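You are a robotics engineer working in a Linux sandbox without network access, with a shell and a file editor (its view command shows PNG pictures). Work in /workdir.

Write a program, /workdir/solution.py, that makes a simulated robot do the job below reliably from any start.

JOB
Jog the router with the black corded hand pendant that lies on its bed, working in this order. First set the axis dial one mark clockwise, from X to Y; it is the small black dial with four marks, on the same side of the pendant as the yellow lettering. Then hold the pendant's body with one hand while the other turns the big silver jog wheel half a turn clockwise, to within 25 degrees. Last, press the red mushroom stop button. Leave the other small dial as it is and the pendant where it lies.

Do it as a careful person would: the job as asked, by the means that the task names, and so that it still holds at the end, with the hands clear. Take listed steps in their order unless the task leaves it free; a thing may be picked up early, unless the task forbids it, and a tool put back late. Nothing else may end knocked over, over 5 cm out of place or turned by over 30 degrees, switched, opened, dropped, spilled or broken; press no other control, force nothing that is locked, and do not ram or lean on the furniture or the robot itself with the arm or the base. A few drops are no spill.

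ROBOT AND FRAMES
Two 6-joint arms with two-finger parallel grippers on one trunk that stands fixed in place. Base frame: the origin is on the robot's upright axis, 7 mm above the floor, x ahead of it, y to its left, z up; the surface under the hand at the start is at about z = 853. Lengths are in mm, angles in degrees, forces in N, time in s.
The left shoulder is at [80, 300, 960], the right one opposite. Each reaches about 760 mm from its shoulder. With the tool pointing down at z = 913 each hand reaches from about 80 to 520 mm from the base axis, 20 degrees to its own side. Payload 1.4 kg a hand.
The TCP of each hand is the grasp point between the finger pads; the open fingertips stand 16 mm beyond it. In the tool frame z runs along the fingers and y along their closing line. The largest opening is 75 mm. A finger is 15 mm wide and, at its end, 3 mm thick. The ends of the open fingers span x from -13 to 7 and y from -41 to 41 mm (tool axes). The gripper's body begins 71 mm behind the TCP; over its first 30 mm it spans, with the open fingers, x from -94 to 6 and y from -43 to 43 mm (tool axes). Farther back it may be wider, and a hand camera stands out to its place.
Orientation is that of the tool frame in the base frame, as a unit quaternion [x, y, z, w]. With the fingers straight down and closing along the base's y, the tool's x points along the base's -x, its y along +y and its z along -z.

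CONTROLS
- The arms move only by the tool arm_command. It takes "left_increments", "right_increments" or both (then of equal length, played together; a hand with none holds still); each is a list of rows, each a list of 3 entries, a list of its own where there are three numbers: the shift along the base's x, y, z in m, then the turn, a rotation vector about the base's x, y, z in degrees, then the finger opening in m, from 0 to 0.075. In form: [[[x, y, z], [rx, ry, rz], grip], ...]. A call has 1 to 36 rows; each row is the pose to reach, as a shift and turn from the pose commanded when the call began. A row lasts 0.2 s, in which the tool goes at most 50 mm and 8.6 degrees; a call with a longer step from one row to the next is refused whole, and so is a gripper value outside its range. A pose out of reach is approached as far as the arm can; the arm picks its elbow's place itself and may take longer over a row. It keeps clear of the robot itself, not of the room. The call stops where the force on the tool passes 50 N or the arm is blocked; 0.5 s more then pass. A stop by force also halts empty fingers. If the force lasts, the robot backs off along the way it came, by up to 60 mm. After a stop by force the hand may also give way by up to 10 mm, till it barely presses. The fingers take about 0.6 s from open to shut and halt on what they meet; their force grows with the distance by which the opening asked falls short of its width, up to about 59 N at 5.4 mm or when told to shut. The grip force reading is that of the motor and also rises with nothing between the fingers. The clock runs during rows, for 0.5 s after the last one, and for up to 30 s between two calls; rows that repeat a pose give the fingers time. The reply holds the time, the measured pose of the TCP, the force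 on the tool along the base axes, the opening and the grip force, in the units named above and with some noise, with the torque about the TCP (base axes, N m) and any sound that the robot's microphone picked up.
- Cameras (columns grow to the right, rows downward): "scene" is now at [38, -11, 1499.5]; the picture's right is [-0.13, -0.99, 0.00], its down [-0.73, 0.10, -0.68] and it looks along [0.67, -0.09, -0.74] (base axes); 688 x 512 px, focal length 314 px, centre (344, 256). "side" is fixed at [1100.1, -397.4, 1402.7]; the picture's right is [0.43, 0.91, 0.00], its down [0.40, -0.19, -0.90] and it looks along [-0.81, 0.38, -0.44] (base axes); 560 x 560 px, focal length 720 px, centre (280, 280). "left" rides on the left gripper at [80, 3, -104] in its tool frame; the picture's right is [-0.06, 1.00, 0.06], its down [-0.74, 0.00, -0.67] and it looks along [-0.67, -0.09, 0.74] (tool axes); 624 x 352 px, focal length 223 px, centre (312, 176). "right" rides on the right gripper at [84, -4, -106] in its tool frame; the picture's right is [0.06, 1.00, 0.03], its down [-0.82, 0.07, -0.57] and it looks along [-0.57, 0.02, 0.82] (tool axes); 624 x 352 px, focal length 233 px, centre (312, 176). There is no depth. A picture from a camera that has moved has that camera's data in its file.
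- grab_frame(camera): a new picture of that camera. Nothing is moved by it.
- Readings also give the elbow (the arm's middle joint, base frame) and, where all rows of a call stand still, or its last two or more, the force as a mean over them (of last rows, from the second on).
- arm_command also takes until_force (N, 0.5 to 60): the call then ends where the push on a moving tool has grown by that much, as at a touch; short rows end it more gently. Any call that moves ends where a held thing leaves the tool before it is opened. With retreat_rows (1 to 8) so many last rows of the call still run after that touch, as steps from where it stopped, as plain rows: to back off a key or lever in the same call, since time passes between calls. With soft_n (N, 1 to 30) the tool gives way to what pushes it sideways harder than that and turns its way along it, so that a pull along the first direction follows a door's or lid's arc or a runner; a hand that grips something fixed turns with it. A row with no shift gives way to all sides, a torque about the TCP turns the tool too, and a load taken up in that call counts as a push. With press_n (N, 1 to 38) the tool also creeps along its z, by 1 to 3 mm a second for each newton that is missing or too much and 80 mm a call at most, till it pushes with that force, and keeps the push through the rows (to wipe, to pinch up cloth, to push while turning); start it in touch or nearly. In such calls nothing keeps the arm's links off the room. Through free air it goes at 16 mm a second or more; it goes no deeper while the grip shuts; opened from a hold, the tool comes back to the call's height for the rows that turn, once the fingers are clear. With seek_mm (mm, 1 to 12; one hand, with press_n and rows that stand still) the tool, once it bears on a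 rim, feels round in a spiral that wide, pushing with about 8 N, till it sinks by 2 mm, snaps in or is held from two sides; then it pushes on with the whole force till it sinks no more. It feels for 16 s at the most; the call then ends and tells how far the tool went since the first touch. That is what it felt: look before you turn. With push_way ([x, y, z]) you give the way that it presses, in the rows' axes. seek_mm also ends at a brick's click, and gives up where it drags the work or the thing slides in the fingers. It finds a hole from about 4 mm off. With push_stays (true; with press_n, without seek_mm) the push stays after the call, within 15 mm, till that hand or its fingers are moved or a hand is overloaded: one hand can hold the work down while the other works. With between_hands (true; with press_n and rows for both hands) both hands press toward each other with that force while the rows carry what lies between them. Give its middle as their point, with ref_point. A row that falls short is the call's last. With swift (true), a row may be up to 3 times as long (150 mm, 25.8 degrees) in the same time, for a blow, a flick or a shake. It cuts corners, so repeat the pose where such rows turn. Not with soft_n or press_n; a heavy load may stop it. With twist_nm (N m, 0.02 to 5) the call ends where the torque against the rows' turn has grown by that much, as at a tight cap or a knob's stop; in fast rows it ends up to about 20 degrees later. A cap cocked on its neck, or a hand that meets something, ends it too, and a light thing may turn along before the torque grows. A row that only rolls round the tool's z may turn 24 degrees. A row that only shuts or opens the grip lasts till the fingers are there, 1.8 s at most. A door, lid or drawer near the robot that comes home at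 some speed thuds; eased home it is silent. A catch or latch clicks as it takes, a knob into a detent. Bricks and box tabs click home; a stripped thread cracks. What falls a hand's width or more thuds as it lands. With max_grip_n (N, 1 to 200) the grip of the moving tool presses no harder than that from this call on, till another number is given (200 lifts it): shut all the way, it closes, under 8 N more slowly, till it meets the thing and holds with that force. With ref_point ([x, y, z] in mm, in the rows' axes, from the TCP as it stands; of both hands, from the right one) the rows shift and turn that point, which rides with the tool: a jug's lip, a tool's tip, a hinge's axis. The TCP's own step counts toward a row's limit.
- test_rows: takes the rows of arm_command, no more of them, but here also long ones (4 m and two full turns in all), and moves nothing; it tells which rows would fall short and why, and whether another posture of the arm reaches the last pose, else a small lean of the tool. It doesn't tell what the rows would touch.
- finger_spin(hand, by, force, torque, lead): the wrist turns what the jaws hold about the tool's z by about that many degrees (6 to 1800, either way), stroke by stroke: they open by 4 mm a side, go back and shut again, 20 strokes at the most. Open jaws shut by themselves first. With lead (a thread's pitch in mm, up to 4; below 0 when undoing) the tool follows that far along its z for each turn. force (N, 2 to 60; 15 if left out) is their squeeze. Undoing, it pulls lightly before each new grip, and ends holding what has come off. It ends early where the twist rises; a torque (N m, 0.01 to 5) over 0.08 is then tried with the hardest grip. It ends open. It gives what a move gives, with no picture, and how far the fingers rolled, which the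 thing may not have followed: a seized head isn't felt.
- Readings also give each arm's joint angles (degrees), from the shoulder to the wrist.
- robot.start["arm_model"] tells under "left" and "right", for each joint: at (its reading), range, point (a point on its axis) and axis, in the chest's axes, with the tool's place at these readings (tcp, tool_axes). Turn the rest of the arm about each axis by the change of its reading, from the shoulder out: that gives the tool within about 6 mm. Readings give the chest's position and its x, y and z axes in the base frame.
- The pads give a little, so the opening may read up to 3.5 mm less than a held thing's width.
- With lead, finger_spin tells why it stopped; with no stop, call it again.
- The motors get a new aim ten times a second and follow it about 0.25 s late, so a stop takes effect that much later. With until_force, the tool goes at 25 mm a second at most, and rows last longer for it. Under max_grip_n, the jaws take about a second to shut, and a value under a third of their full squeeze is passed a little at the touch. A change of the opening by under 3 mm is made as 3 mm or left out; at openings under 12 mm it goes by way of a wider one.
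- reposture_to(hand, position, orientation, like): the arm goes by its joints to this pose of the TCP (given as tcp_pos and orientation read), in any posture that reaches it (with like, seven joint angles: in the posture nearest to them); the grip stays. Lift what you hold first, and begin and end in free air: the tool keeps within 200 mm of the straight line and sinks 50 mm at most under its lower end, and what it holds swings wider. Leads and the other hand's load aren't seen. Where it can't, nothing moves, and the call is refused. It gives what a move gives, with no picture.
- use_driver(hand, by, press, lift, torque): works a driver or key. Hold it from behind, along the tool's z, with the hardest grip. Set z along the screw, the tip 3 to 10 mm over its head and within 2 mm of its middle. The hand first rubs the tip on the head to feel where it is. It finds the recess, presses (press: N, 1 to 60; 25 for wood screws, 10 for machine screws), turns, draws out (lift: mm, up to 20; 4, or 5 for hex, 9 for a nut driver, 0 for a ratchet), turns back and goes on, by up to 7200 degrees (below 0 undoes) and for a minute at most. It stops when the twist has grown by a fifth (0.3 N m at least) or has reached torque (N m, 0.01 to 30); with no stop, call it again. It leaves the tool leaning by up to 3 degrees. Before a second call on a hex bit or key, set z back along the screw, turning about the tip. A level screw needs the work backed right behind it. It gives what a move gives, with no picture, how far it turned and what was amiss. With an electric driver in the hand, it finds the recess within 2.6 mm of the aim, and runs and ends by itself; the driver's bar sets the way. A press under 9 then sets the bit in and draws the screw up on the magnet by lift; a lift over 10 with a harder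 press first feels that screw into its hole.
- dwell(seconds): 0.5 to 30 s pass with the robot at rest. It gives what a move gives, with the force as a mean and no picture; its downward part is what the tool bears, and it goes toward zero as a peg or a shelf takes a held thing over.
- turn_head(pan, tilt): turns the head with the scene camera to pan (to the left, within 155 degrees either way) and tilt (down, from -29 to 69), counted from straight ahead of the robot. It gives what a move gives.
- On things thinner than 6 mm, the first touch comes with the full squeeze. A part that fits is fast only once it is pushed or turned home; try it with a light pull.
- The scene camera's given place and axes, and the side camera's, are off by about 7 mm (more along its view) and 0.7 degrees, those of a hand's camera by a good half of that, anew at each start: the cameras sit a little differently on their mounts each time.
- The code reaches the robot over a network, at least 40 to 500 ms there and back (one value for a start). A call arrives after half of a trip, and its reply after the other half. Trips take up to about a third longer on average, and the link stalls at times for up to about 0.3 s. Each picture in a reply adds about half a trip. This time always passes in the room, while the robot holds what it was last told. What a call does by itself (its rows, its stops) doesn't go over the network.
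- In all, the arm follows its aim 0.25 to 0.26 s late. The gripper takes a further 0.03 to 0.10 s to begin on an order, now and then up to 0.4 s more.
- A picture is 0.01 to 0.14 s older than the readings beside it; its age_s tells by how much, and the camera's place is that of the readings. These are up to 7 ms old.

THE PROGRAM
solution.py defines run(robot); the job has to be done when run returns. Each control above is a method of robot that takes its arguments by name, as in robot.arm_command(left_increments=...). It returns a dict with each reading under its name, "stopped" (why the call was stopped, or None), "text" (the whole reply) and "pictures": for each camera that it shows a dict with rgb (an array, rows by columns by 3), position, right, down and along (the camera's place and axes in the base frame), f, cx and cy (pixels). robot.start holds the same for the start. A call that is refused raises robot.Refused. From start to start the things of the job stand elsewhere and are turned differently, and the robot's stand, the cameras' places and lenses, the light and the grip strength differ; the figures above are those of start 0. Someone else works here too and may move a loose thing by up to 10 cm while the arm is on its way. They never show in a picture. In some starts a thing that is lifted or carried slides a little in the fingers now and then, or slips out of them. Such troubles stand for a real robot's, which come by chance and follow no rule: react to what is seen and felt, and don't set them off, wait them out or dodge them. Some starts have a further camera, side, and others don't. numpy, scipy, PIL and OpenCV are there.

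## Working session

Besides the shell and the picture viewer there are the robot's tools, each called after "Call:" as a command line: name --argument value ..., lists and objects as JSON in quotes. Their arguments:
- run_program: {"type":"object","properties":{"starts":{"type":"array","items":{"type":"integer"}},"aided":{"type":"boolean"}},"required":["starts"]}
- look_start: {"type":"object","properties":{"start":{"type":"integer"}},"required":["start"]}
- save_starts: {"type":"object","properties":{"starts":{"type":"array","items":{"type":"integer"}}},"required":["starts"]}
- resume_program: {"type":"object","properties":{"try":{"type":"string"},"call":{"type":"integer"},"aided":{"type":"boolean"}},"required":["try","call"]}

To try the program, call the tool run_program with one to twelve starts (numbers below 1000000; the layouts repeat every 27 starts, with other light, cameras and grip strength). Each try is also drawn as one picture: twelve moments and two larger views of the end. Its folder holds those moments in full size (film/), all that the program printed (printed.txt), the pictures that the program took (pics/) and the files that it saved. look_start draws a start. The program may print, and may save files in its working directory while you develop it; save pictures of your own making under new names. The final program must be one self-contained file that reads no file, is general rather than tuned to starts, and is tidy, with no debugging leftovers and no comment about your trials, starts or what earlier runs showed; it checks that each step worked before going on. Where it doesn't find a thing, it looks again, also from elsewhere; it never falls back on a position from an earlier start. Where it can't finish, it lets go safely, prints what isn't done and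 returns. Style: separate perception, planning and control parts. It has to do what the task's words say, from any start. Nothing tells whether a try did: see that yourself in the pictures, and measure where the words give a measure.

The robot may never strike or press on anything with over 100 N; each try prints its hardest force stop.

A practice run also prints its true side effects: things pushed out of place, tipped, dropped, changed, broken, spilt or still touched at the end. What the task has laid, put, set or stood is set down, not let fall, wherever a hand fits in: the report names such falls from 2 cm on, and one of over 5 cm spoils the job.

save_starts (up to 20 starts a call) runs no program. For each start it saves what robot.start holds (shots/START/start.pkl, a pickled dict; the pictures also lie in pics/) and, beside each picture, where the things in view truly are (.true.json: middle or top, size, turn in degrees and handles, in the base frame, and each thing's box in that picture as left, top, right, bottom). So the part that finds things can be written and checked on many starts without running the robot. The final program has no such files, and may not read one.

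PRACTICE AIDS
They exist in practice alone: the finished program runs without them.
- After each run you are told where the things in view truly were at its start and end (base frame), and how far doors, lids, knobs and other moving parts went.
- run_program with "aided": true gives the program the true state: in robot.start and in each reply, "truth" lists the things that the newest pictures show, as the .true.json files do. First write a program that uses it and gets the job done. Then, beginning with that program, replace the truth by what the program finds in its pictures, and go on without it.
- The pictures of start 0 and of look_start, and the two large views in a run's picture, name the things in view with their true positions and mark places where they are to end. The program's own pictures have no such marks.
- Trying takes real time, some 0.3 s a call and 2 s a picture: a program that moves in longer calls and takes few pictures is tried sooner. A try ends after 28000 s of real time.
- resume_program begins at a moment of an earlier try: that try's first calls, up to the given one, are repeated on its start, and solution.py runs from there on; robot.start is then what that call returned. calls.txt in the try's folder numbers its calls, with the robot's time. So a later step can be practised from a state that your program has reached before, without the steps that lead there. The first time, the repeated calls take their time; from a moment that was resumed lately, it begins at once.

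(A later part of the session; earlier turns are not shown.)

```bash
cd /workdir && cat src/a_geometry.py src/b_perception.py
```

```text
"""Jog a router with its hand pendant: set the axis dial, turn the wheel, press the stop.

Lengths are in mm and angles in degrees. A pose is a 4 x 4 matrix; most helpers take stacks of
them. The pendant's frame has its origin under the middle of the housing, y toward the stop
button and z up.
"""
from collections import namedtuple
from itertools import product

import cv2
import numpy as np
from scipy.ndimage import map_coordinates
from scipy.spatial.distance import cdist
from scipy.spatial.transform import Rotation

# ======================================================================================
# Geometry
# ======================================================================================

X_AXIS, Y_AXIS, Z_AXIS = np.eye(3)


def make_pose(rotation=np.eye(3), position=(0, 0, 0)):
    rotation, position = np.asarray(rotation, float), np.asarray(position, float)
    pose = np.zeros(np.broadcast_shapes(rotation.shape[:-2], position.shape[:-1]) + (4, 4))
    pose[..., :3, :3], pose[..., :3, 3], pose[..., 3, 3] = rotation, position, 1
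    return pose


def shift(offset):
    return make_pose(position=offset)


def twist(rotation_vector):
    vectors = np.array(rotation_vector, float)
    matrices = Rotation.from_rotvec(vectors.reshape(-1, 3), degrees=True).as_matrix()
    return make_pose(matrices.reshape(vectors.shape + (3,)))


def turn(axis, angle, pivot=(0, 0, 0)):
    return shift(pivot) @ twist(np.multiply.outer(angle, axis)) @ shift(np.negative(pivot))


def inverse(pose):
    return np.linalg.inv(pose)


def apply(pose, points):
    """Points (n x 3), or a single point, carried by a pose or by each pose of a stack."""
    points = np.asarray(points, float)
    if points.ndim == 1:
        return pose[..., :3, :3] @ points + pose[..., :3, 3]
    return points @ np.swapaxes(pose[..., :3, :3], -1, -2) + pose[..., None, :3, 3]


def rotation_between(first, second):
    """The rotation vector, in the parent's axes, that turns the first pose into the second."""
    change = second[..., :3, :3] @ np.swapaxes(first[..., :3, :3], -1, -2)
    return Rotation.from_matrix(change).as_rotvec(degrees=True)


def heading(vector):
    return np.degrees(np.arctan2(vector[..., 1], vector[..., 0]))


def wrap(angle):
    return (angle + 180) % 360 - 180


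def norm(vectors):
    return np.linalg.norm(vectors, axis=-1)


def unit(vectors):
    return vectors / (norm(vectors)[..., None] + 1e-9)


def grid(*values):
    return np.array(list(product(*values)), float)


# The pendant's shape.
AXIS_DIAL = np.array([-16.5, 16.0, 0.0])
STEP_DIAL = np.array([16.5, 16.0, 0.0])
WHEEL = np.array([0.0, -48.0, 0.0])
STOP_BUTTON = np.array([0.0, 60.0, 0.0])
PANEL_Z, BLADE_TOP, WHEEL_TOP, CRANK_TOP, CAP_TOP = 38.3, 61.5, 60.0, 78.3, 70.0
BODY_WIDTH, BODY_LENGTH, STOP_TRAVEL = 72.0, 171.0, 4.5
BLADE_WIDTH, BLADE_LENGTH = 7.0, 19.0
RIM_RADIUS, SKIRT_RADIUS, CRANK_ARM, CRANK_RADIUS, CAP_RADIUS = 23.2, 29.5, 14.5, 4.6, 15.0
LOOP_X, LOOP_Y, LOOP_Z, LOOP_BEND, LOOP_RADIUS = 17.0, 106.2, 28.0, 7.4, 4.7

# Settings of the controls, clockwise from the pendant's y.
DIAL_SETTINGS, MARK_X, MARK_Y = np.arange(-45.0, 46.0, 2.0), -15.0, 15.0
WHEEL_SETTINGS, HALF_TURN = np.arange(0.0, 360.0, 2.0), 180.0

# A finger's shape in the tool frame, from its tip back: z, least x, thickness.
FINGER_PROFILE = np.array([[15, -5, 1.9], [6, -12.7, 3.9], [-4, -21.3, 5.5], [-14, -30, 7.5],
                           [-24, -39, 11.7], [-36, -54, 16.7], [-48, -88, 21.7]])
FINGER_EDGE_X = 6.5
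PAD, TIP_CORNER, TIP_RADIUS = (0.0, 0.0, 9.0), (2.9, 0.0, 12.4), 3.6
FULL_OPENING = 75.0


def crank_place(setting):
    return apply(turn(Z_AXIS, np.negative(setting), WHEEL), WHEEL + CRANK_ARM * Y_AXIS)


def finger_section(z):
    """The least x and the thickness of a finger at these z."""
    levels, least_x, thickness = FINGER_PROFILE[::-1].T
    return np.interp(z, levels, least_x), np.interp(z, levels, thickness)


# ======================================================================================
# Perception
# ======================================================================================

# Colour channels, each of which is higher inside the part it is named for than around it.
WHITE, DARK, RED, YELLOW, GREY = range(5)
CHANNEL_MIX = np.float32([[0, 0.5, 0.5], [-1, 0, 0], [0.5, -1, 0.5], [0, 0.7, -0.7], [-1, 0, 1]])


class Picture:
    """A camera picture with its lens and its reported pose."""

    def __init__(self, data):
        axes = np.transpose([data["right"], data["down"], data["along"]])
        self.pose = make_pose(Rotation.from_matrix(axes).as_matrix(), data["position"])
        self.focal = data["f"]
        self.centre = np.array([data["cx"], data["cy"]]) - 0.5
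        self.rgb = np.asarray(data["rgb"], np.float32)
        self.size = np.array(self.rgb.shape[1::-1])
        self.layers = {}

    def channels(self, blur=0.6):
        if blur not in self.layers:
            mixed = cv2.GaussianBlur(self.rgb, (0, 0), blur) @ CHANNEL_MIX.T
            self.layers[blur] = np.ascontiguousarray(mixed.transpose(2, 0, 1))
        return self.layers[blur]

    def project(self, points):
        return points[..., :2] / np.maximum(points[..., 2:], 5) * self.focal + self.centre

    def ray(self, pixel):
        return self.pose[:3, :3] @ np.append((pixel - self.centre) / self.focal, 1)

    def shows(self, pixels, border=3):
        return ((pixels > border) & (pixels < self.size - 1 - border)).all(-1)

    def sample(self, channel, pixels):
        where = np.broadcast_arrays(channel, pixels[..., 1], pixels[..., 0])
        return map_coordinates(self.channels(), where, order=1, mode="nearest")

    def glance(self, channel, pixels, blur):
        """A quick sample at the nearest pixels of a blurred copy."""
        index = np.clip(pixels + 0.5, 0, self.size - 1).astype(int)
        return self.channels(blur)[channel, index[..., 1], index[..., 0]]


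def rings(centre, *sections, count=36):
    """Points on level circles, each given as (radius, z)."""
    angles = np.linspace(0, 2 * np.pi, count, endpoint=False)
    circle = np.c_[np.cos(angles), np.sin(angles), 0 * angles]
    return np.vstack([centre + radius * circle + [0, 0, z] for radius, z in sections])


def rounded_rectangle(half_x, half_y, radius, z):
    angles = np.radians(grid((0, 90, 180, 270), np.linspace(1, 89, 5)).sum(1))
    circle = np.c_[np.cos(angles), np.sin(angles), 0 * angles]
    return np.sign(circle) * [half_x - radius, half_y - radius, 0] + radius * circle + [0, 0, z]


def covers(outline, pixels, margin):
    """Which pixels lie within a margin of a convex outline."""
    normals = unit((np.roll(outline, -1, 0) - outline)[:, ::-1] * [1, -1])
    return (pixels @ normals.T - (outline * normals).sum(1)).max(1) < margin


def hull_indices(pixels):
    return cv2.convexHull(pixels.astype(np.float32), returnPoints=False)[:, 0]


def hidden(picture, pixels, solids, margin=2):
    """Which pixels are out of the picture or on convex solids given in the camera's frame."""
    behind = ~picture.shows(pixels)
    for solid in solids:
        corners = picture.project(solid)
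        behind |= covers(corners[hull_indices(corners)], pixels, margin)
    return behind


def in_front(solids, point):
    return [solid for solid in solids if norm(solid.mean(0)) < norm(point)]


SOLIDS = {
    "panel": rounded_rectangle(31.0, 81.2, 6.7, PANEL_Z),
    "body": np.vstack([rounded_rectangle(35.8 - inset, 85.7 - inset, 12 - inset, z) for inset, z in
                       ((5, 0), (1.5, 1.5), (0, 5), (0, 33), (1.5, 36.5), (5, 38))]),
    "cap": rings(STOP_BUTTON, (11.2, 55.7), (15, 63.2), (15, 67.8), (13.1, 69.4)),
    "collar": rings(STOP_BUTTON, (10.4, PANEL_Z), (10.4, 56)),
    "skirt": rings(WHEEL, (SKIRT_RADIUS, PANEL_Z), (SKIRT_RADIUS, 45)),
    "rim": rings(WHEEL, (RIM_RADIUS, 45), (RIM_RADIUS, WHEEL_TOP)),
    "axis dial": rings(AXIS_DIAL, (10.5, PANEL_Z), (9.5, BLADE_TOP), count=12),
    "step dial": np.vstack([rings(STEP_DIAL, (10.5, PANEL_Z), count=12),
                            STEP_DIAL + grid((-3.5, 3.5), (-9.5, 9.5), [BLADE_TOP])]),
    "loop": grid((-22, 22), (86, 111), (23, 33)),
    "gland": grid((-7, 7), (-85, -102), (10, 23))}
PRESSED_SOLIDS = dict(SOLIDS, cap=SOLIDS["cap"] - STOP_TRAVEL * Z_AXIS,
                      collar=rings(STOP_BUTTON, (10.4, PANEL_Z), (10.4, 56 - STOP_TRAVEL)))
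CONTROLS = ("cap", "collar", "skirt", "rim", "axis dial", "step dial")
DARK_PARTS = ("axis dial", "step dial", "loop", "gland")
OUTLINE_CHANNELS = {"panel": WHITE, "body": DARK, "cap": RED, "collar": YELLOW, "skirt": WHITE, "rim": GREY}

# Model points on edges, their outward normals in the picture, the channel in which each shows,
# and whether it lies on a thin bright line instead of a step.
Edges = namedtuple("Edges", "points normals channels lines")


def join_edges(pieces):
    return Edges(*(np.concatenate(field) for field in zip(*pieces)))


def make_edges(points, normals, keep, channel, line=False):
    return Edges(points[keep], normals[keep], np.full(keep.sum(), channel), np.full(keep.sum(), line))


def loop_edges(picture, pose, solids):
    half = np.vstack([grid([LOOP_X], np.arange(88, 99, 2.5), [LOOP_Z]),
                      rounded_rectangle(LOOP_X, LOOP_Y, LOOP_BEND, LOOP_Z)[:5],
                      grid([7, 4, 1.5], [LOOP_Y], [LOOP_Z])])
    spine = np.vstack([half, half[::-1] * [-1, 1, 1]])
    outward = unit(np.cross(np.gradient(spine, axis=0), spine - inverse(pose)[:3, 3]))
    spine, outward = np.vstack([spine, spine]), np.vstack([outward, -outward])
    points = spine + LOOP_RADIUS * outward
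    pixels, middles = picture.project(apply(pose, points)), picture.project(apply(pose, spine))
    free = (cdist(pixels, middles) > 0.9 * norm(pixels - middles)).all(1)
    return make_edges(points, unit(pixels - middles), free & ~hidden(picture, pixels, solids), DARK)


def trace_outline(picture, pose, solid):
    """Evenly spaced points on a convex solid's outline, and their normals in the picture."""
    corners = picture.project(apply(pose, solid))
    order = hull_indices(corners)
    order = np.append(order, order[0])
    sides = np.diff(corners[order], axis=0)
    run = np.append(0, np.cumsum(norm(sides)))
    place = np.interp(np.arange(0, run[-1] - 0.1, max(3, run[-1] / 200)), run, range(len(run)))
    points = np.transpose([np.interp(place, range(len(run)), axis) for axis in solid[order].T])
    return points, unit(sides[place.astype(int), ::-1] * [1, -1])


def pendant_edges(picture, pose, hands=(), model=SOLIDS):
    """The edges that the pendant shows at this pose in the camera's frame."""
    solids = {name: apply(pose, points) for name, points in model.items()}
    height = inverse(pose)[2, 3] - PANEL_Z
    masks = {"cap": (), "body": DARK_PARTS if height < -2 else (*DARK_PARTS, *CONTROLS, "panel")}
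    pieces = [loop_edges(picture, pose, [solids[name] for name in ("body", *CONTROLS)] + list(hands))]
    for name, channel in OUTLINE_CHANNELS.items():
        points, normals = trace_outline(picture, pose, model[name])
        pixels = picture.project(apply(pose, points))
        others = [solids[other] for other in masks.get(name, CONTROLS) if other != name]
        others += in_front(hands, solids[name].mean(0)) if channel in (RED, YELLOW) else hands
        keep = ~hidden(picture, pixels, others)
        if name == "skirt":
            keep &= hidden(picture, pixels, [solids["panel"]], -2) & (height > 0)
        if name == "rim" or name == "collar" and height < 0:
            keep &= ~hidden(picture, pixels, [solids["body"]])
        if name == "panel":
            keep &= hidden(picture, pixels, [solids["body"]], -2) & (height > 10)
        pieces.append(make_edges(points, normals, keep, channel, name == "panel"))
    return join_edges(pieces)


def finger_edges(picture, pose, opening):
    """The outlines of a hand's own fingers, with the tool at this pose in the camera's frame."""
    z = np.linspace(15, -47, 26)
    strokes = (np.linspace([-36.7, 1.05, -22], [-4.95, -0.2, 15], 16),
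               np.linspace([FINGER_EDGE_X, 0.6, 13.45], [FINGER_EDGE_X, 1.8, 13.45], 3),
               np.c_[FINGER_EDGE_X + 0 * z, finger_section(z)[1], z])
    pieces = []
    for sign, stroke in product((1, -1), strokes):
        points = (stroke + [0, opening / 2, 0]) * [1, sign, 1]
        pixels = picture.project(apply(pose, points))
        normals = unit(np.gradient(pixels, axis=0)[:, ::-1] * [sign, -sign])
        pieces.append(make_edges(points, normals, picture.shows(pixels), DARK))
    return join_edges(pieces)


def hand_solids(pose, opening):
    """Convex solids that make up the fingers and the body of a gripper at this pose."""
    solids = [grid((-94, 6), (-43, 43), (-62, -100))]
    for sign, rows in product((1, -1), (FINGER_PROFILE[:4], FINGER_PROFILE[3:])):
        solids.append(np.vstack([grid((x, FINGER_EDGE_X), (opening / 2, opening / 2 + thickness), [z])
                                 for z, x, thickness in rows]) * [1, sign, 1])
    return [apply(pose, solid) for solid in solids]


def edge_contrast(picture, poses, edges, reach):
    """For each pose, how much the picture changes the right way across the edges, from 0 to 1."""
    pixels = picture.project(apply(poses, edges.points))
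    across = reach * edges.normals
    inner, middle, outer = (picture.glance(edges.channels, pixels + side * across, reach / 2.5)
                            for side in (-1, 0, 1))
    contrast = np.where(edges.lines, 2 * (middle - np.maximum(inner, outer)), inner - outer)
    return np.clip(contrast / 50, -0.1, 1) @ edge_weights(edges)


def edge_weights(edges):
    """Weights that keep the many points of a large part from outvoting a small part."""
    kinds = 2 * edges.channels + edges.lines
    weights = np.bincount(kinds)[kinds] ** -0.5
    return weights / weights.sum()


def match_edges(picture, pose, edges, reach):
    """For each model point, the best edge along its normal, and whether that is a clear one."""
    pixels = picture.project(apply(pose, edges.points))
    steps = np.arange(-reach - 2, reach + 2.1, 0.5)
    values = picture.sample(edges.channels[:, None], pixels[:, None] + steps[:, None] * edges.normals[:, None])
    drop = values[:, 1:-5] - values[:, 5:-1]
    middle, before, after, steps = values[:, 3:-3], values[:, :-6], values[:, 6:], steps[3:-3]
    response = np.where(edges.lines[:, None], middle - (before + after) / 2, drop)
    strength = np.where(edges.lines[:, None], middle - np.maximum(before, after), drop)
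    best = 1 + (response * (strength > 3) * np.exp(-0.5 * (steps / reach) ** 2))[:, 1:-1].argmax(1)
    rows = np.arange(len(pixels))
    low, peak, high = (response[rows, best + i] for i in (-1, 0, 1))
    fine = np.clip(0.5 * (low - high) / np.minimum(low - 2 * peak + high, -1e-3), -1, 1)
    return pixels + (steps[best] + fine / 2)[:, None] * edges.normals, strength[rows, best] > 7


# A fitted pose, the share and number of edge points that agree with it, and the mm of doubt left.
Fit = namedtuple("Fit", "pose support count doubt")


def refine_pose(picture, pose, edges_at, guess, spread, pivot):
    """Pulls a pose onto the nearest edges, held loosely to the guess."""
    stiffness = np.diag(np.asarray(spread, float) ** -2)
    for reach in (5, 4, 3, 2, 2):
        edges = edges_at(pose)
        if len(edges.points) < 20:
            return Fit(pose, 0, 0, np.inf)
        targets, clear = match_edges(picture, pose, edges, reach)
        for _ in range(4):
            points, centre = apply(pose, edges.points), apply(pose, pivot)
            misses = ((picture.project(points) - targets) * edges.normals).sum(1)
            slopes = np.c_[edges.normals, -(edges.normals * points[:, :2]).sum(1) / points[:, 2]]
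            slopes *= picture.focal / points[:, 2:]
            jacobian = np.c_[np.radians(np.cross(points - centre, slopes)), slopes]
            weighted = jacobian.T * clear / (1 + (4 * misses / reach) ** 2)
            drift = np.append(rotation_between(guess, pose), centre - apply(guess, pivot))
            covariance = np.linalg.inv(weighted @ jacobian + stiffness)
            step = -covariance @ (weighted @ misses + stiffness @ drift)
            pose = shift(centre + step[3:]) @ twist(step[:3]) @ shift(-centre) @ pose
    agree = clear & (np.abs(misses) < 1)
    return Fit(pose, agree @ edge_weights(edges), agree.sum(), np.sqrt(np.trace(covariance[3:, 3:])))


def fit_pose(picture, guess, edges_at, spread, pivot, reaches):
    """The pose near a guess at which a model's edges fit the picture best.

    spread holds the likely errors of the guess: three of turn about the pivot, three of shift.
    """
    random = np.random.default_rng(0)
    poses = guess[None]
    for reach in reaches:
        edges = edges_at(poses[0])
        if len(edges.points) < 20:
            break
        edges = Edges(*(field[::1 + len(field) // 160] for field in edges))
        noise = random.normal(size=(1500, 6)) * spread * (reach / reaches[0]) ** 1.2
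        parents = poses[np.arange(len(noise)) % len(poses)]
        centres = apply(parents, pivot)
        poses = np.vstack([poses, shift(centres + noise[:, 3:]) @ twist(noise[:, :3]) @ shift(-centres) @ parents])
        poses = poses[np.argsort(-edge_contrast(picture, poses, edges, reach))[:20]]
    fits = [refine_pose(picture, pose, edges_at, guess, spread, pivot) for pose in (guess, *poses[::4])]
    return max(fits, key=lambda fit: fit.support * fit.count ** 0.25)


def find_fingers(picture, guess, opening):
    """Where the tool truly is in its own camera's frame."""
    return fit_pose(picture, guess, lambda pose: finger_edges(picture, pose, opening),
                    (0.5, 0.5, 0.5, 4, 4, 6), inverse(guess)[:3, 3], (5, 3, 2, 1.5))


def track_pendant(picture, guess, hands, focus, rough, model=SOLIDS):
    """The pendant's pose in a hand camera's frame, from a close or only a rough guess."""
    spread, reaches = ((3, 3, 3, 13, 13, 13), (12, 9, 6, 4, 2.5, 1.5)) if rough else \
        ((1, 1, 1, 3, 3, 3), (4, 2.5, 1.5))
    return fit_pose(picture, guess, lambda pose: pendant_edges(picture, pose, hands, model),
                    spread, focus, reaches)


def find_pendant(picture, bed_z):
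    """The pose in the base frame of a pendant that lies anywhere in the picture, or None."""
    channels = picture.channels()
    count, _, stats, middles = cv2.connectedComponentsWithStats((channels[RED] > 30).astype(np.uint8))
    patches = ((DARK, -60, grid((-27, 27), np.arange(-10, 80, 8), [PANEL_Z])),
               (WHITE, 90, rings(WHEEL, (8, WHEEL_TOP), (17, WHEEL_TOP), count=8)),
               (GREY, -25, rings(WHEEL, (8, WHEEL_TOP), (17, WHEEL_TOP), count=8)))
    eye, fits = picture.pose[:3, 3], []
    for (left, top, width, height, area), middle in zip(stats[1:count], middles[1:count]):
        ray = picture.ray(middle)
        depth = (bed_z + 64 - eye[2]) / min(ray[2], -1e-3)
        size = 2 * CAP_RADIUS * picture.focal / depth
        around = channels[YELLOW, max(top - height, 0):top + 2 * height, max(left - width, 0):left + 2 * width]
        if size < 6 or not 0.2 < area / size ** 2 < 2.5 or around.max() < 30:
            continue
        poses = (inverse(picture.pose) @ shift(eye + depth * ray) @ turn(Z_AXIS, np.arange(0, 360, 3))
                 @ shift(-STOP_BUTTON - [0, 0, 64]))
        likeness = sum(np.tanh((picture.sample(channel, picture.project(apply(poses, points))) - level) / 25).mean(1)
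                       for channel, level, points in patches)
        fits.append(fit_pose(picture, poses[likeness.argmax()], lambda pose: pendant_edges(picture, pose),
                             (2, 2, 2, 3, 3, 10), STOP_BUTTON + [0, 0, 64], (2.5, 1.5)))
    fits = [fit for fit in fits if fit.support > 0.5]
    return lying_flat(picture.pose @ max(fits, key=lambda fit: fit.support).pose) if fits else None


def lying_flat(pose, focus=(0, 0, 50)):
    """The level pose that has the same heading and keeps the focus in its place."""
    return shift(apply(pose, focus)) @ turn(Z_AXIS, heading(pose[:3, 1]) - 90) @ shift(np.negative(focus))


def jitter(reach):
    """Small shifts in the picture, which make up for the error of a fitted pose."""
    return grid(*[np.linspace(-reach, reach, 3)] * 2)


def crank_scores(picture, pose, hands):
    """For each of WHEEL_SETTINGS, how clearly the picture shows the crank pin there.

    The pin has a sharp outline, and its shade stays the same from its foot to its top.
    """
    eye = inverse(pose)[:3, 3]
    feet = crank_place(WHEEL_SETTINGS)
    frames = pose @ shift(feet) @ turn(Z_AXIS, heading(eye - feet))
    arc = rings(0, (CRANK_RADIUS, 0), count=18)[[-2, -1, 0, 1, 2]]
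    strokes = [np.linspace((0, y, z), (0, y, z + 6), 5) for y in (-CRANK_RADIUS, CRANK_RADIUS) for z in (61, 70)]
    strokes += [np.sign(CRANK_TOP - eye[2]) * arc + (CRANK_TOP - 0.5) * Z_AXIS]
    strokes += [arc + z * Z_AXIS for z in (WHEEL_TOP, *np.linspace(61.5, 75, 7))]
    pixels = picture.project(apply(frames, np.vstack(strokes))).reshape(len(feet), len(strokes), -1, 2)
    foreground = in_front(hands + [apply(pose, SOLIDS["cap"])], apply(pose, WHEEL + CRANK_TOP * Z_AXIS))
    if hidden(picture, pixels.reshape(-1, 2), foreground, 0).mean() > 0.1:
        return np.zeros(len(feet))
    normals = unit(np.gradient(pixels[:, :6], axis=2)[..., ::-1] * [1, -1])
    outline, shaft = np.split(pixels + jitter(0.6)[:, None, None, None], [6], 2)
    steps = [picture.sample(channel, outline + normals) - picture.sample(channel, outline - normals)
             for channel in (WHITE, GREY)]
    sharpness = np.minimum(np.hypot(steps[0].mean(-1), 1.5 * steps[1].mean(-1)), 40)
    unevenness = np.abs(np.diff(picture.sample(WHITE, shaft), axis=2))
    return (np.log1p(sharpness / 4).sum(-1) - np.log1p(unevenness / 2).mean((2, 3))).max(0)


def pointer_scores(picture, pose, hands):
    """For each of DIAL_SETTINGS, how clearly the picture shows the axis dial's white line there."""
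    frames = pose @ shift(AXIS_DIAL) @ turn(Z_AXIS, -DIAL_SETTINGS)
    foreground = in_front(hands + [apply(pose, SOLIDS["cap"])], apply(pose, AXIS_DIAL + BLADE_TOP * Z_AXIS))
    scores = 0
    for ends, facing in ((((0, 2, BLADE_TOP), (0, 8.5, BLADE_TOP)), Z_AXIS), (((0, 9.6, 48), (0, 9.6, 58)), Y_AXIS)):
        pixels = picture.project(apply(frames, np.linspace(*ends, 6)))
        across = 1.5 * unit(pixels[:, -1:] - pixels[:, :1])[..., ::-1] * [1, -1]
        covered = hidden(picture, pixels.reshape(-1, 2), foreground, 0).reshape(pixels.shape[:2]).any(1)
        pixels = pixels + jitter(0.6)[:, None, None]
        before, middle, after = (picture.sample(WHITE, pixels + side * across) for side in (-1, 0, 1))
        ridge = np.sqrt(np.maximum(middle - np.maximum(before, after), 0)).mean(-1).max(0)
        scores = scores + ridge * (unit(inverse(frames)[:, :3, 3] - ends[1]) @ facing > 0.2) * ~covered
    return scores / 2


def likeliest(settings, scores, expected, tolerance):
    """The setting that best agrees with the pictures' scores and, unless they are clear, with what is expected."""
    surprise = wrap(settings - expected)
    return expected + surprise[np.argmax(scores - np.minimum((surprise / tolerance) ** 2, 2))]


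def stop_is_down(picture, pose, hands):
    """Whether the pendant fits the picture better with its stop button pressed than without."""
    down, up = (track_pendant(picture, pose, hands, (0, 0, PANEL_Z), False, model).support
                for model in (PRESSED_SOLIDS, SOLIDS))
    trace("stop", 100 * down, 100 * up)
    return down > up
```

```bash
cd /workdir && cat src/c_planning.py
```

```text
# ======================================================================================
# Planning
# ======================================================================================


class Setback(Exception):
    """A step did not work; it may be tried again after a fresh look."""


class Kinematics:
    """Closed-form kinematics of one arm.

    Its joints: heading, upper arm from upright, elbow bend, wrist pitch, wrist yaw, roll.
    """
    LOW = np.array([-100, -30, 12, -65, -80, -112])
    HIGH = np.array([100, 105, 150, 97, 80, 112])

    def __init__(self, start, side):
        model = start["arm_model"][side]
        chest = make_pose(np.transpose(start["chest axes"]), start["chest position"])
        base, shoulder, _, elbow, pitch, yaw, roll = apply(chest, model["point"])
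        tool = chest @ make_pose(np.transpose(model["tool_axes"]), model["tcp"])
        wrist = roll + tool[:3, 2] * ((yaw - roll) @ tool[:3, 2])
        self.origin = np.append(base[:2], shoulder[2])
        self.offset = norm(shoulder - self.origin)
        self.links = norm(np.diff([shoulder, elbow, pitch, wrist], axis=0))
        self.wrist = apply(inverse(tool), wrist)

    def joints(self, tool):
        """Joint angles for tool poses; out of reach, the elbow comes out straight."""
        upper, fore, last = self.links
        wrist = apply(tool, self.wrist) - self.origin
        bearing = heading(wrist)
        axes = turn(Z_AXIS, -bearing) @ tool
        slope = np.arctan2(axes[..., 0, 2], axes[..., 2, 2]) % (2 * np.pi)
        yaw = -np.arcsin(np.clip(axes[..., 1, 2], -1, 1))
        roll = np.arctan2(axes[..., 1, 0], axes[..., 1, 1])
        out = norm(wrist[..., :2]) - self.offset - last * np.sin(slope)
        up = wrist[..., 2] - last * np.cos(slope)
        cosine = (out ** 2 + up ** 2 - upper ** 2 - fore ** 2) / (2 * upper * fore)
        bend = np.arccos(np.clip(cosine, -1, 1))
        lean = np.arctan2(out, up) - np.arctan2(fore * np.sin(bend), upper + fore * np.cos(bend))
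        return np.stack([bearing, *np.degrees([lean, bend, slope - lean - bend, yaw, roll])], -1)

    def skeleton(self, joints):
        """The places of the elbow, the wrist's pitch joint and its yaw joint."""
        slopes = np.radians(np.cumsum(joints[..., 1:4], -1))
        out = self.offset + np.cumsum(self.links * np.sin(slopes), -1)
        up = np.cumsum(self.links * np.cos(slopes), -1)
        bearing = np.radians(joints[..., :1])
        return self.origin + np.stack([out * np.cos(bearing), out * np.sin(bearing), up], -1)

    def tool(self, joints):
        axes = (turn(Z_AXIS, joints[..., 0]) @ turn(Y_AXIS, joints[..., 1:4].sum(-1))
                @ turn(X_AXIS, joints[..., 4]) @ turn(Z_AXIS, joints[..., 5]))
        return shift(self.skeleton(joints)[..., 2, :]) @ axes @ shift(-self.wrist)

    def tip_slopes(self, joints):
        """How far the fingertips move for a degree of each joint."""
        tips = apply(self.tool(joints + 0.1 * np.eye(7, 6)), TIP_CORNER)
        return (tips[:6] - tips[6]) / 0.1

    def levers(self, joints):
        """The torque in each joint for each newton with which the fingertips press down."""
        return -np.degrees(self.tip_slopes(joints)[:, 2])

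    def raised(self, tool, height):
        """The pose to which the shoulder alone raises this one."""
        out = (tool[:3, 3] - self.origin) * [1, 1, 0]
        return turn(np.cross(unit(out), Z_AXIS), np.degrees(height / norm(out)),
                    self.origin + self.offset * unit(out)) @ tool

    def strain(self, tool, leeway=0):
        """A cost that grows toward a straight elbow or a joint's end, and is infinite there."""
        joints = self.joints(tool)
        room = np.minimum(joints - self.LOW, self.HIGH - joints) + leeway
        tight = np.clip(1 - room / [10, 10, 38, 10, 15, 10], 0, None) ** 2
        return np.where(room.min(-1) < 0, np.inf, tight @ [3, 3, 10, 3, 3, 3])


def make_rows(start, poses, opening):
    """The rows of a command that takes a hand from a start through poses."""
    return [[((pose - start)[:3, 3] / 1000).tolist(), rotation_between(start, pose).tolist(), opening / 1000]
            for pose in poses]


def finger_points(opening):
    """Points on the faces of both fingers, in the tool frame."""
    points = []
    for z in (15.5, 12, 8, 4, 0, -5, -10, -16, -23, -31, -40, -50):
        least_x, thickness = finger_section(z)
        edge_x = FINGER_EDGE_X - 1.5 * (z > 15)
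        points.append(grid(np.linspace(least_x, edge_x, 4 if z > 0 else 6),
                           opening / 2 + np.array([0, thickness]), [z]))
    points = np.vstack(points)
    return np.vstack([points, points * [1, -1, 1]])


def hand_spheres(opening, camera):
    """Spheres (x, y, z, radius) that cover the gripper's body, its wrist and its camera."""
    side = opening / 2 + 14
    bracket = np.linspace([-15, 0, -120], camera + [5, 0, -8], 7)
    return np.vstack([grid(np.linspace(-80, -6, 5), [-side, side], [-58], [15]),
                      grid(np.linspace(-78, -10, 4), [-27, 0, 27], [-80], [18]),
                      grid([-44], [0], [-110, -140, -170], [33]),
                      np.c_[bracket, [6, 6, 6, 6, 6, 6, 17]]])


def column_distance(outside, points, top):
    """Signed distance to an upright column, given the distance to its outline."""
    above = points[..., 2] - top
    return (np.hypot(np.maximum(outside, 0), np.maximum(above, 0))
            + np.minimum(np.maximum(outside, above), 0))


def outside_box(points, centre, half_x, half_y, corner=0.0):
    x = np.abs(points[..., 0] - centre[0]) - half_x + corner
    y = np.abs(points[..., 1] - centre[1]) - half_y + corner
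    return np.hypot(np.maximum(x, 0), np.maximum(y, 0)) + np.minimum(np.maximum(x, y), 0) - corner


def pendant_distance(points, ignore=()):
    """Distance from points in the pendant's frame to the bed and to the pendant's parts.

    Each part counts as solid down to the bed, so whatever is clear can also be lifted clear.
    """
    def radial(centre):
        return np.hypot(points[..., 0] - centre[0], points[..., 1] - centre[1])

    wheel = radial(WHEEL)
    loop = np.abs(outside_box(points, (0, LOOP_Y / 2), LOOP_X, LOOP_Y / 2, LOOP_BEND))
    parts = {
        "body": (outside_box(points, (0, 0), BODY_WIDTH / 2, BODY_LENGTH / 2, 4), PANEL_Z),
        "loop": (loop - LOOP_RADIUS, LOOP_Z + LOOP_RADIUS),
        "gland": (outside_box(points, (0, -100), 7, 20), 24),
        "skirt": (wheel - SKIRT_RADIUS, 45),
        "rim": (wheel - RIM_RADIUS, WHEEL_TOP),
        "crank": (wheel - CRANK_ARM - CRANK_RADIUS, CRANK_TOP),
        "axis dial": (radial(AXIS_DIAL) - 10, BLADE_TOP),
        "step dial": (outside_box(points, STEP_DIAL, 6, 10, 4), BLADE_TOP),
        "stop": (radial(STOP_BUTTON) - CAP_RADIUS, CAP_TOP)}
    distance = points[..., 2]
    for name, (outside, top) in parts.items():
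        if name not in ignore:
            distance = np.minimum(distance, column_distance(outside, points, top))
    return distance


def shortfall(value, least, ample):
    """A cost: 0 where a value is ample, 1 at the least that will do, infinite below that."""
    return np.where(value < least, np.inf, np.clip((ample - value) / (ample - least), 0, 1) ** 2)


def hand_poses(place, bearing, tilt, lean=0, point=PAD):
    """Tool poses that put a point of the tool at a place.

    The fingers point down, tilted toward the bearing; their closing line leans from the level.
    """
    return (shift(place) @ turn(Z_AXIS, bearing) @ turn(X_AXIS, lean)
            @ turn(Y_AXIS, 180 - np.asarray(tilt)) @ shift(np.negative(point)))


def tip_height(poses):
    return apply(poses, TIP_CORNER)[..., 2] - TIP_RADIUS


def pinch_poses(place, height, bearing, tilt, lean=0):
    """Tool poses with the pads over a place and the fingertips at a height."""
    poses = hand_poses(place, bearing, tilt, lean)
    return shift(np.multiply.outer(height - tip_height(poses), Z_AXIS)) @ poses


# A pose of one hand in the pendant's frame, the opening to come with and the width that the
# fingers meet. With no width, the fingertips bear on top instead. A grasp that turns a control
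# also has the angle of its stroke and the hold of the other hand, if any, that goes with it.
Grasp = namedtuple("Grasp", "cost side pose opening width stroke hold", defaults=(0, None))
TILTS = np.arange(0, 73, 4.0)


class Planner:
    """Chooses hands and grasps that are within reach and clear of the other controls."""

    def __init__(self, robot, arms):
        self.robot, self.arms, self.failures = robot, arms, []

    def ranked(self, grasps):
        """The grasps from best to worst; a kind that has failed in this run counts for less."""
        kinds = [(grasp.side, grasp.width) for grasp in self.failures]
        grasps = [grasp._replace(cost=grasp.cost + 3 * kinds.count((grasp.side, grasp.width)) ** 3) for grasp in grasps]
        return sorted(grasps, key=lambda grasp: grasp.cost)

    def rate(self, arm, poses, opening, target=(), gap=None):
        """The cost of hand poses; the fingers need to keep only gap from the target's parts."""
        cost = arm.kinematics.strain(arm.pendant @ poses) + 1.5 * (1 + poses[:, 2, 2])
        spheres = hand_spheres(opening, arm.camera)
        good = np.isfinite(cost)
        room = pendant_distance(apply(poses[good], spheres[:, :3])) - spheres[:, 3]
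        cost[good] += 4 * shortfall(room.min(-1), 2, 20)
        good = np.isfinite(cost)
        fingers = apply(poses[good], finger_points(opening)).astype(np.float32)
        cost[good] += 4 * shortfall(pendant_distance(fingers, target).min(-1), 2.5, 9)
        if gap is not None:
            cost[good] += 2 * shortfall(pendant_distance(fingers).min(-1), gap, gap + 2)
        return cost

    def outline(self, arm, poses, opening):
        """Centres, for each pose, and radii of spheres around a hand and its forearm."""
        fingers = grid([0], [-opening / 2 - 4, opening / 2 + 4], [5, -15, -35], [12])
        webs = grid([-28], [-opening / 2 - 4, opening / 2 + 4], [-32], [18])
        spheres = np.vstack([hand_spheres(opening, arm.camera), fingers, webs])
        blend = np.vstack([np.linspace([1, 0, 0], [0, 1, 0], 5), [0, 0, 1]])
        links = blend @ arm.kinematics.skeleton(arm.kinematics.joints(arm.pendant @ poses))
        return (np.concatenate([apply(poses, spheres[:, :3]), apply(inverse(arm.pendant), links)], -2),
                np.r_[spheres[:, 3], 62, 62, 62, 62, 55, 66])

    def crowding(self, outline, hold):
        """The cost, for each pose of an outline, of coming near the hand that has this hold."""
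        centres, radii = outline
        held, held_radii = self.outline(self.arms[hold.side], hold.pose, hold.width)
        room = (cdist(centres.reshape(-1, 3), held) - held_radii).min(-1).reshape(centres.shape[:2]) - radii
        return 4 * shortfall(room.min(-1), 8, 35)

    def allowed(self, arm, poses, hold):
        """Whether the robot's own guard lets a hand pass through these poses, with some room to spare."""
        if hold is None:
            return True
        holder = self.arms[hold.side]
        stations = np.vstack([arm.joints, arm.kinematics.joints(arm.pendant @ poses)])
        way = np.vstack([np.linspace(*leg, 5)[1:] for leg in zip(stations[[0, *range(len(poses))]], stations)])
        nearer = shift(8 * unit(arm.kinematics.origin - holder.kinematics.origin)) @ holder.pendant @ hold.pose
        shares = np.minimum(np.arange(1, len(way) + 1) / 4, 1)
        held = holder.joints + np.outer(shares, holder.kinematics.joints(nearer) - holder.joints)
        rows = {mover.side + "_increments": make_rows(mover.pose, mover.kinematics.tool(joints), mover.opening)
                for mover, joints in ((arm, way), (holder, held))}
        return "other arm" not in self.robot.test_rows(**rows)["text"]

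    def permitted(self, grips):
        """Those grips on the wheel that the robot allows through their whole stroke, one by one."""
        for grip in grips:
            sweep = turn(Z_AXIS, np.linspace(0, -grip.stroke, 3), WHEEL) @ grip.pose
            if self.allowed(self.arms[grip.side], np.vstack([shift(40 * Z_AXIS) @ sweep[::-1], sweep]), grip.hold):
                trace("CHOOSE", grip.cost, grips[0].cost, grip.hold.width, grip.stroke)
                yield grip

    def possible(self, poses, extra, opening, width, target, gap=None, sweep=(np.eye(4),)):
        """The grasps at these poses that either hand can keep through a sweep of moves."""
        grasps = []
        for side, arm in self.arms.items():
            cost = np.zeros(len(poses))
            for move in sweep:
                good = np.isfinite(cost)
                cost[good] = np.maximum(cost[good], self.rate(arm, move @ poses[good], opening, target, gap))
            cost += extra
            grasps += [Grasp(cost[i], side, poses[i], opening, width) for i in np.flatnonzero(np.isfinite(cost))]
        return grasps

    def viewpoint(self, arm, focus, distance, headroom=15, aside=0, grasp=None, hold=None):
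        """A pose from which a hand's camera looks down at a point.

        It lies aside of the arm's own direction by an angle, or else on the way to a grasp.
        """
        way = heading(focus - apply(inverse(arm.pendant), arm.kinematics.origin)) + aside
        if grasp:
            way = heading(grasp.pose[:3, 1]) - 90
        veer, tilt, slope, scale = grid((-30, -15, 0, 15, 30), TILTS, range(16, 61, 4), (1, 1.15, 1.3, 1.5, 1.8)).T
        rays = apply(turn(Z_AXIS, way + veer) @ turn(Y_AXIS, slope), X_AXIS)
        poses = hand_poses(focus - rays * (scale * distance)[:, None], way + veer, tilt, 0, arm.camera)
        seen = apply(arm.mount @ inverse(poses), focus)
        cost = (arm.kinematics.strain(arm.pendant @ poses) + 6 * np.log(scale) - slope / 10 + (veer / 12) ** 2
                + 2 * shortfall(-np.abs(seen[:, 1] / seen[:, 2] + 0.2), -0.3, -0.05)
                + shortfall(tip_height(poses) - CRANK_TOP, headroom, headroom + 5))
        if grasp:
            cost += (norm(rotation_between(grasp.pose, poses)) / 12) ** 2
        if hold:
            good = np.isfinite(cost)
            cost[good] += self.crowding(self.outline(arm, poses[good], FULL_OPENING), hold)
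        for index in np.argsort(cost)[np.arange(25) ** 2]:
            if np.isfinite(cost[index]) and self.allowed(arm, poses[[index]], hold):
                return poses[index]
        raise Setback(f"the {arm.side} hand has no place to look from")

    def dial_grasps(self, setting):
        """Pinches of the axis dial's blade that can turn it to Y.

        Pinched by its faces, the blade lines up with a hand that is some way ahead of it. Pinched
        by its ends, it stays as it is.
        """
        way, grasps = np.sign(MARK_Y - setting), []
        kinds = [(BLADE_WIDTH, 90, ahead, ahead, (ahead / 10) ** 2) for ahead in (0, 6, 12)]
        kinds += [(BLADE_LENGTH, 0, ahead, 0, 1 + (ahead / 16) ** 2 + max(ahead - 20, 0) / 2) for ahead in range(-25, 31, 5)]
        for width, facing, ahead, gain, handicap in kinds:
            stroke = abs(MARK_Y - setting) - gain
            bearing, tilt, lean = grid((facing, facing + 180), TILTS, range(-24, 25, 6)).T
            drop = (width / 2 + 1) * np.abs(np.sin(np.radians(lean)))
            poses = pinch_poses(AXIS_DIAL, 51.5 + drop, bearing - setting - way * ahead, tilt, lean)
            sweep = turn(Z_AXIS, np.linspace(0, -way * (stroke + 3), 3), AXIS_DIAL)
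            found = self.possible(poses, handicap + drop ** 2, width + 15 + gain / 4, width, ["axis dial"], None, sweep)
            grasps += [grasp._replace(stroke=way * stroke) for grasp in found if stroke > 0]
        return self.ranked(grasps)

    def hold_grasps(self):
        """Holds on the housing: across its width, by its moulded end loop, or from above."""
        y, z, bearing, tilt = grid((52, 60, 68), (19, 22), (90, -90), TILTS).T
        poses = pinch_poses(np.outer(y, Y_AXIS), z, bearing, tilt)
        grasps = self.possible(poses, (z - 19) / 6, FULL_OPENING, BODY_WIDTH, ["body"], 0)

        bearing, skew, tilt, lean = grid((90, -90), range(-15, 16, 5), TILTS, (-6, 0, 6)).T
        poses = pinch_poses((0, 98, 0), 20, bearing + skew, tilt, lean)
        extra = 5 + (skew / 10) ** 2 + (lean / 8) ** 2
        grasps += self.possible(poses, extra, 62, 2 * (LOOP_X + LOOP_RADIUS), ["loop", "body"], 2.5)

        flip, back, skew, tilt, lean = grid((1, -1), (0, 180), (-10, 0, 10), TILTS[2:16], range(-20, 21, 10)).T
        for x, y, way in ((0, LOOP_Y, 0), (5, LOOP_Y, 0), (10, 105.7, -20), (13, 104.5, -35), (LOOP_X, 95, -90)):
            places = np.c_[flip * x, y + 0 * flip, LOOP_Z + 0 * flip]
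            poses = hand_poses(places, flip * way + back + skew, tilt, lean, (2, 0, 11.5))
            extra = 6 + 2 * (way != 0) + (skew / 10) ** 2 + (lean / 20) ** 2
            grasps += self.possible(poses, extra, 19, 2 * LOOP_RADIUS, ["loop", "body"], 0.5)

        bearing, tilt = grid(range(0, 360, 10), TILTS).T
        for x, y in product((-27, 27), (-76, -10, 40, 50, 75)):
            poses = hand_poses((x, y, PANEL_Z + TIP_RADIUS), bearing, tilt, 0, TIP_CORNER)
            grasps += self.possible(poses, 20, 0, 0, ["body"])
        return self.ranked(grasps)

    def wheel_grips(self, holds, angle):
        """Pinches of the wheel's rim that turn it toward an angle beside one of these holds."""
        step, width = 5, 2 * RIM_RADIUS
        bearings = -np.sign(angle) * np.arange(0, 360, step)
        rise, beyond, tilt, bearing = grid((0, 2.5), (2.5, 0), np.r_[TILTS[:15], 60:73:2], bearings).T
        poses = pinch_poses(WHEEL + apply(turn(Z_AXIS, bearing), X_AXIS) * beyond[:, None], 51.5 + rise, bearing, tilt)
        grips = []
        for side, arm in self.arms.items():
            others = distinct([hold for hold in holds if hold.side != side], 8)
            if not others:
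                continue
            alone = self.rate(arm, poses, width + 22, ["rim", "skirt"]) + (rise - beyond) / 1.5
            good = np.isfinite(alone)
            outline = self.outline(arm, poses[good], width + 22)
            for hold in others:
                cost = alone.copy()
                cost[good] += self.crowding(outline, hold)
                cost = worst = cost.reshape(-1, len(bearings))
                for steps in range(1, 13):
                    worst = np.maximum(worst, np.roll(cost, -steps, 1))
                    if steps in (3, 4, 6, 9, 12) and np.isfinite(worst.min()):
                        total = hold.cost + worst.min() + 0.4 * max(abs(angle) / (steps * step), 1)
                        grips.append(Grasp(total, side, poses[worst.argmin()], width + 22, width,
                                           np.sign(angle) * steps * step, hold))
        return self.ranked(grips)

    def stop_pushes(self):
        """Poses with the shut fingertips just over the middle of the stop button's cap."""
        bearing, tilt = grid(range(0, 360, 5), TILTS).T
        poses = hand_poses(STOP_BUTTON + [0, 0, CAP_TOP + TIP_RADIUS + 3], bearing, tilt, 0, TIP_CORNER)
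        pushes = self.possible(poses, tilt / 15, 0, 0, ["stop"], None, shift(grid([0], [0], (-10, 0))))
        yaws = [self.arms[push.side].kinematics.joints(self.arms[push.side].pendant @ push.pose)[4] for push in pushes]
        return self.ranked([push._replace(cost=push.cost + abs(yaw) / 15) for push, yaw in zip(pushes, yaws)])


def distinct(grasps, count):
    """Of each width, the first few of these grasps that differ markedly from each other."""
    kept = []
    for grasp in grasps:
        alike = [other.pose for other in kept if other.width == grasp.width]
        if len(alike) < count and all((np.abs(grasp.pose - pose) > [0.2, 0.2, 0.2, 9]).any() for pose in alike):
            kept.append(grasp)
    return kept


def similar(grasps, first):
    """Those grasps that the same hand reaches from much the same side as the first."""
    return (grasp for grasp in grasps if (grasp.side, grasp.width) == (first.side, first.width)
            and (np.abs(grasp.pose - first.pose) < [0.5, 0.5, 0.5, 30]).all())


def best(grasps, what):
    grasp = next(iter(grasps), None)
    if grasp is None:
        raise Setback(f"no hand can reach {what}")
    return grasp
```

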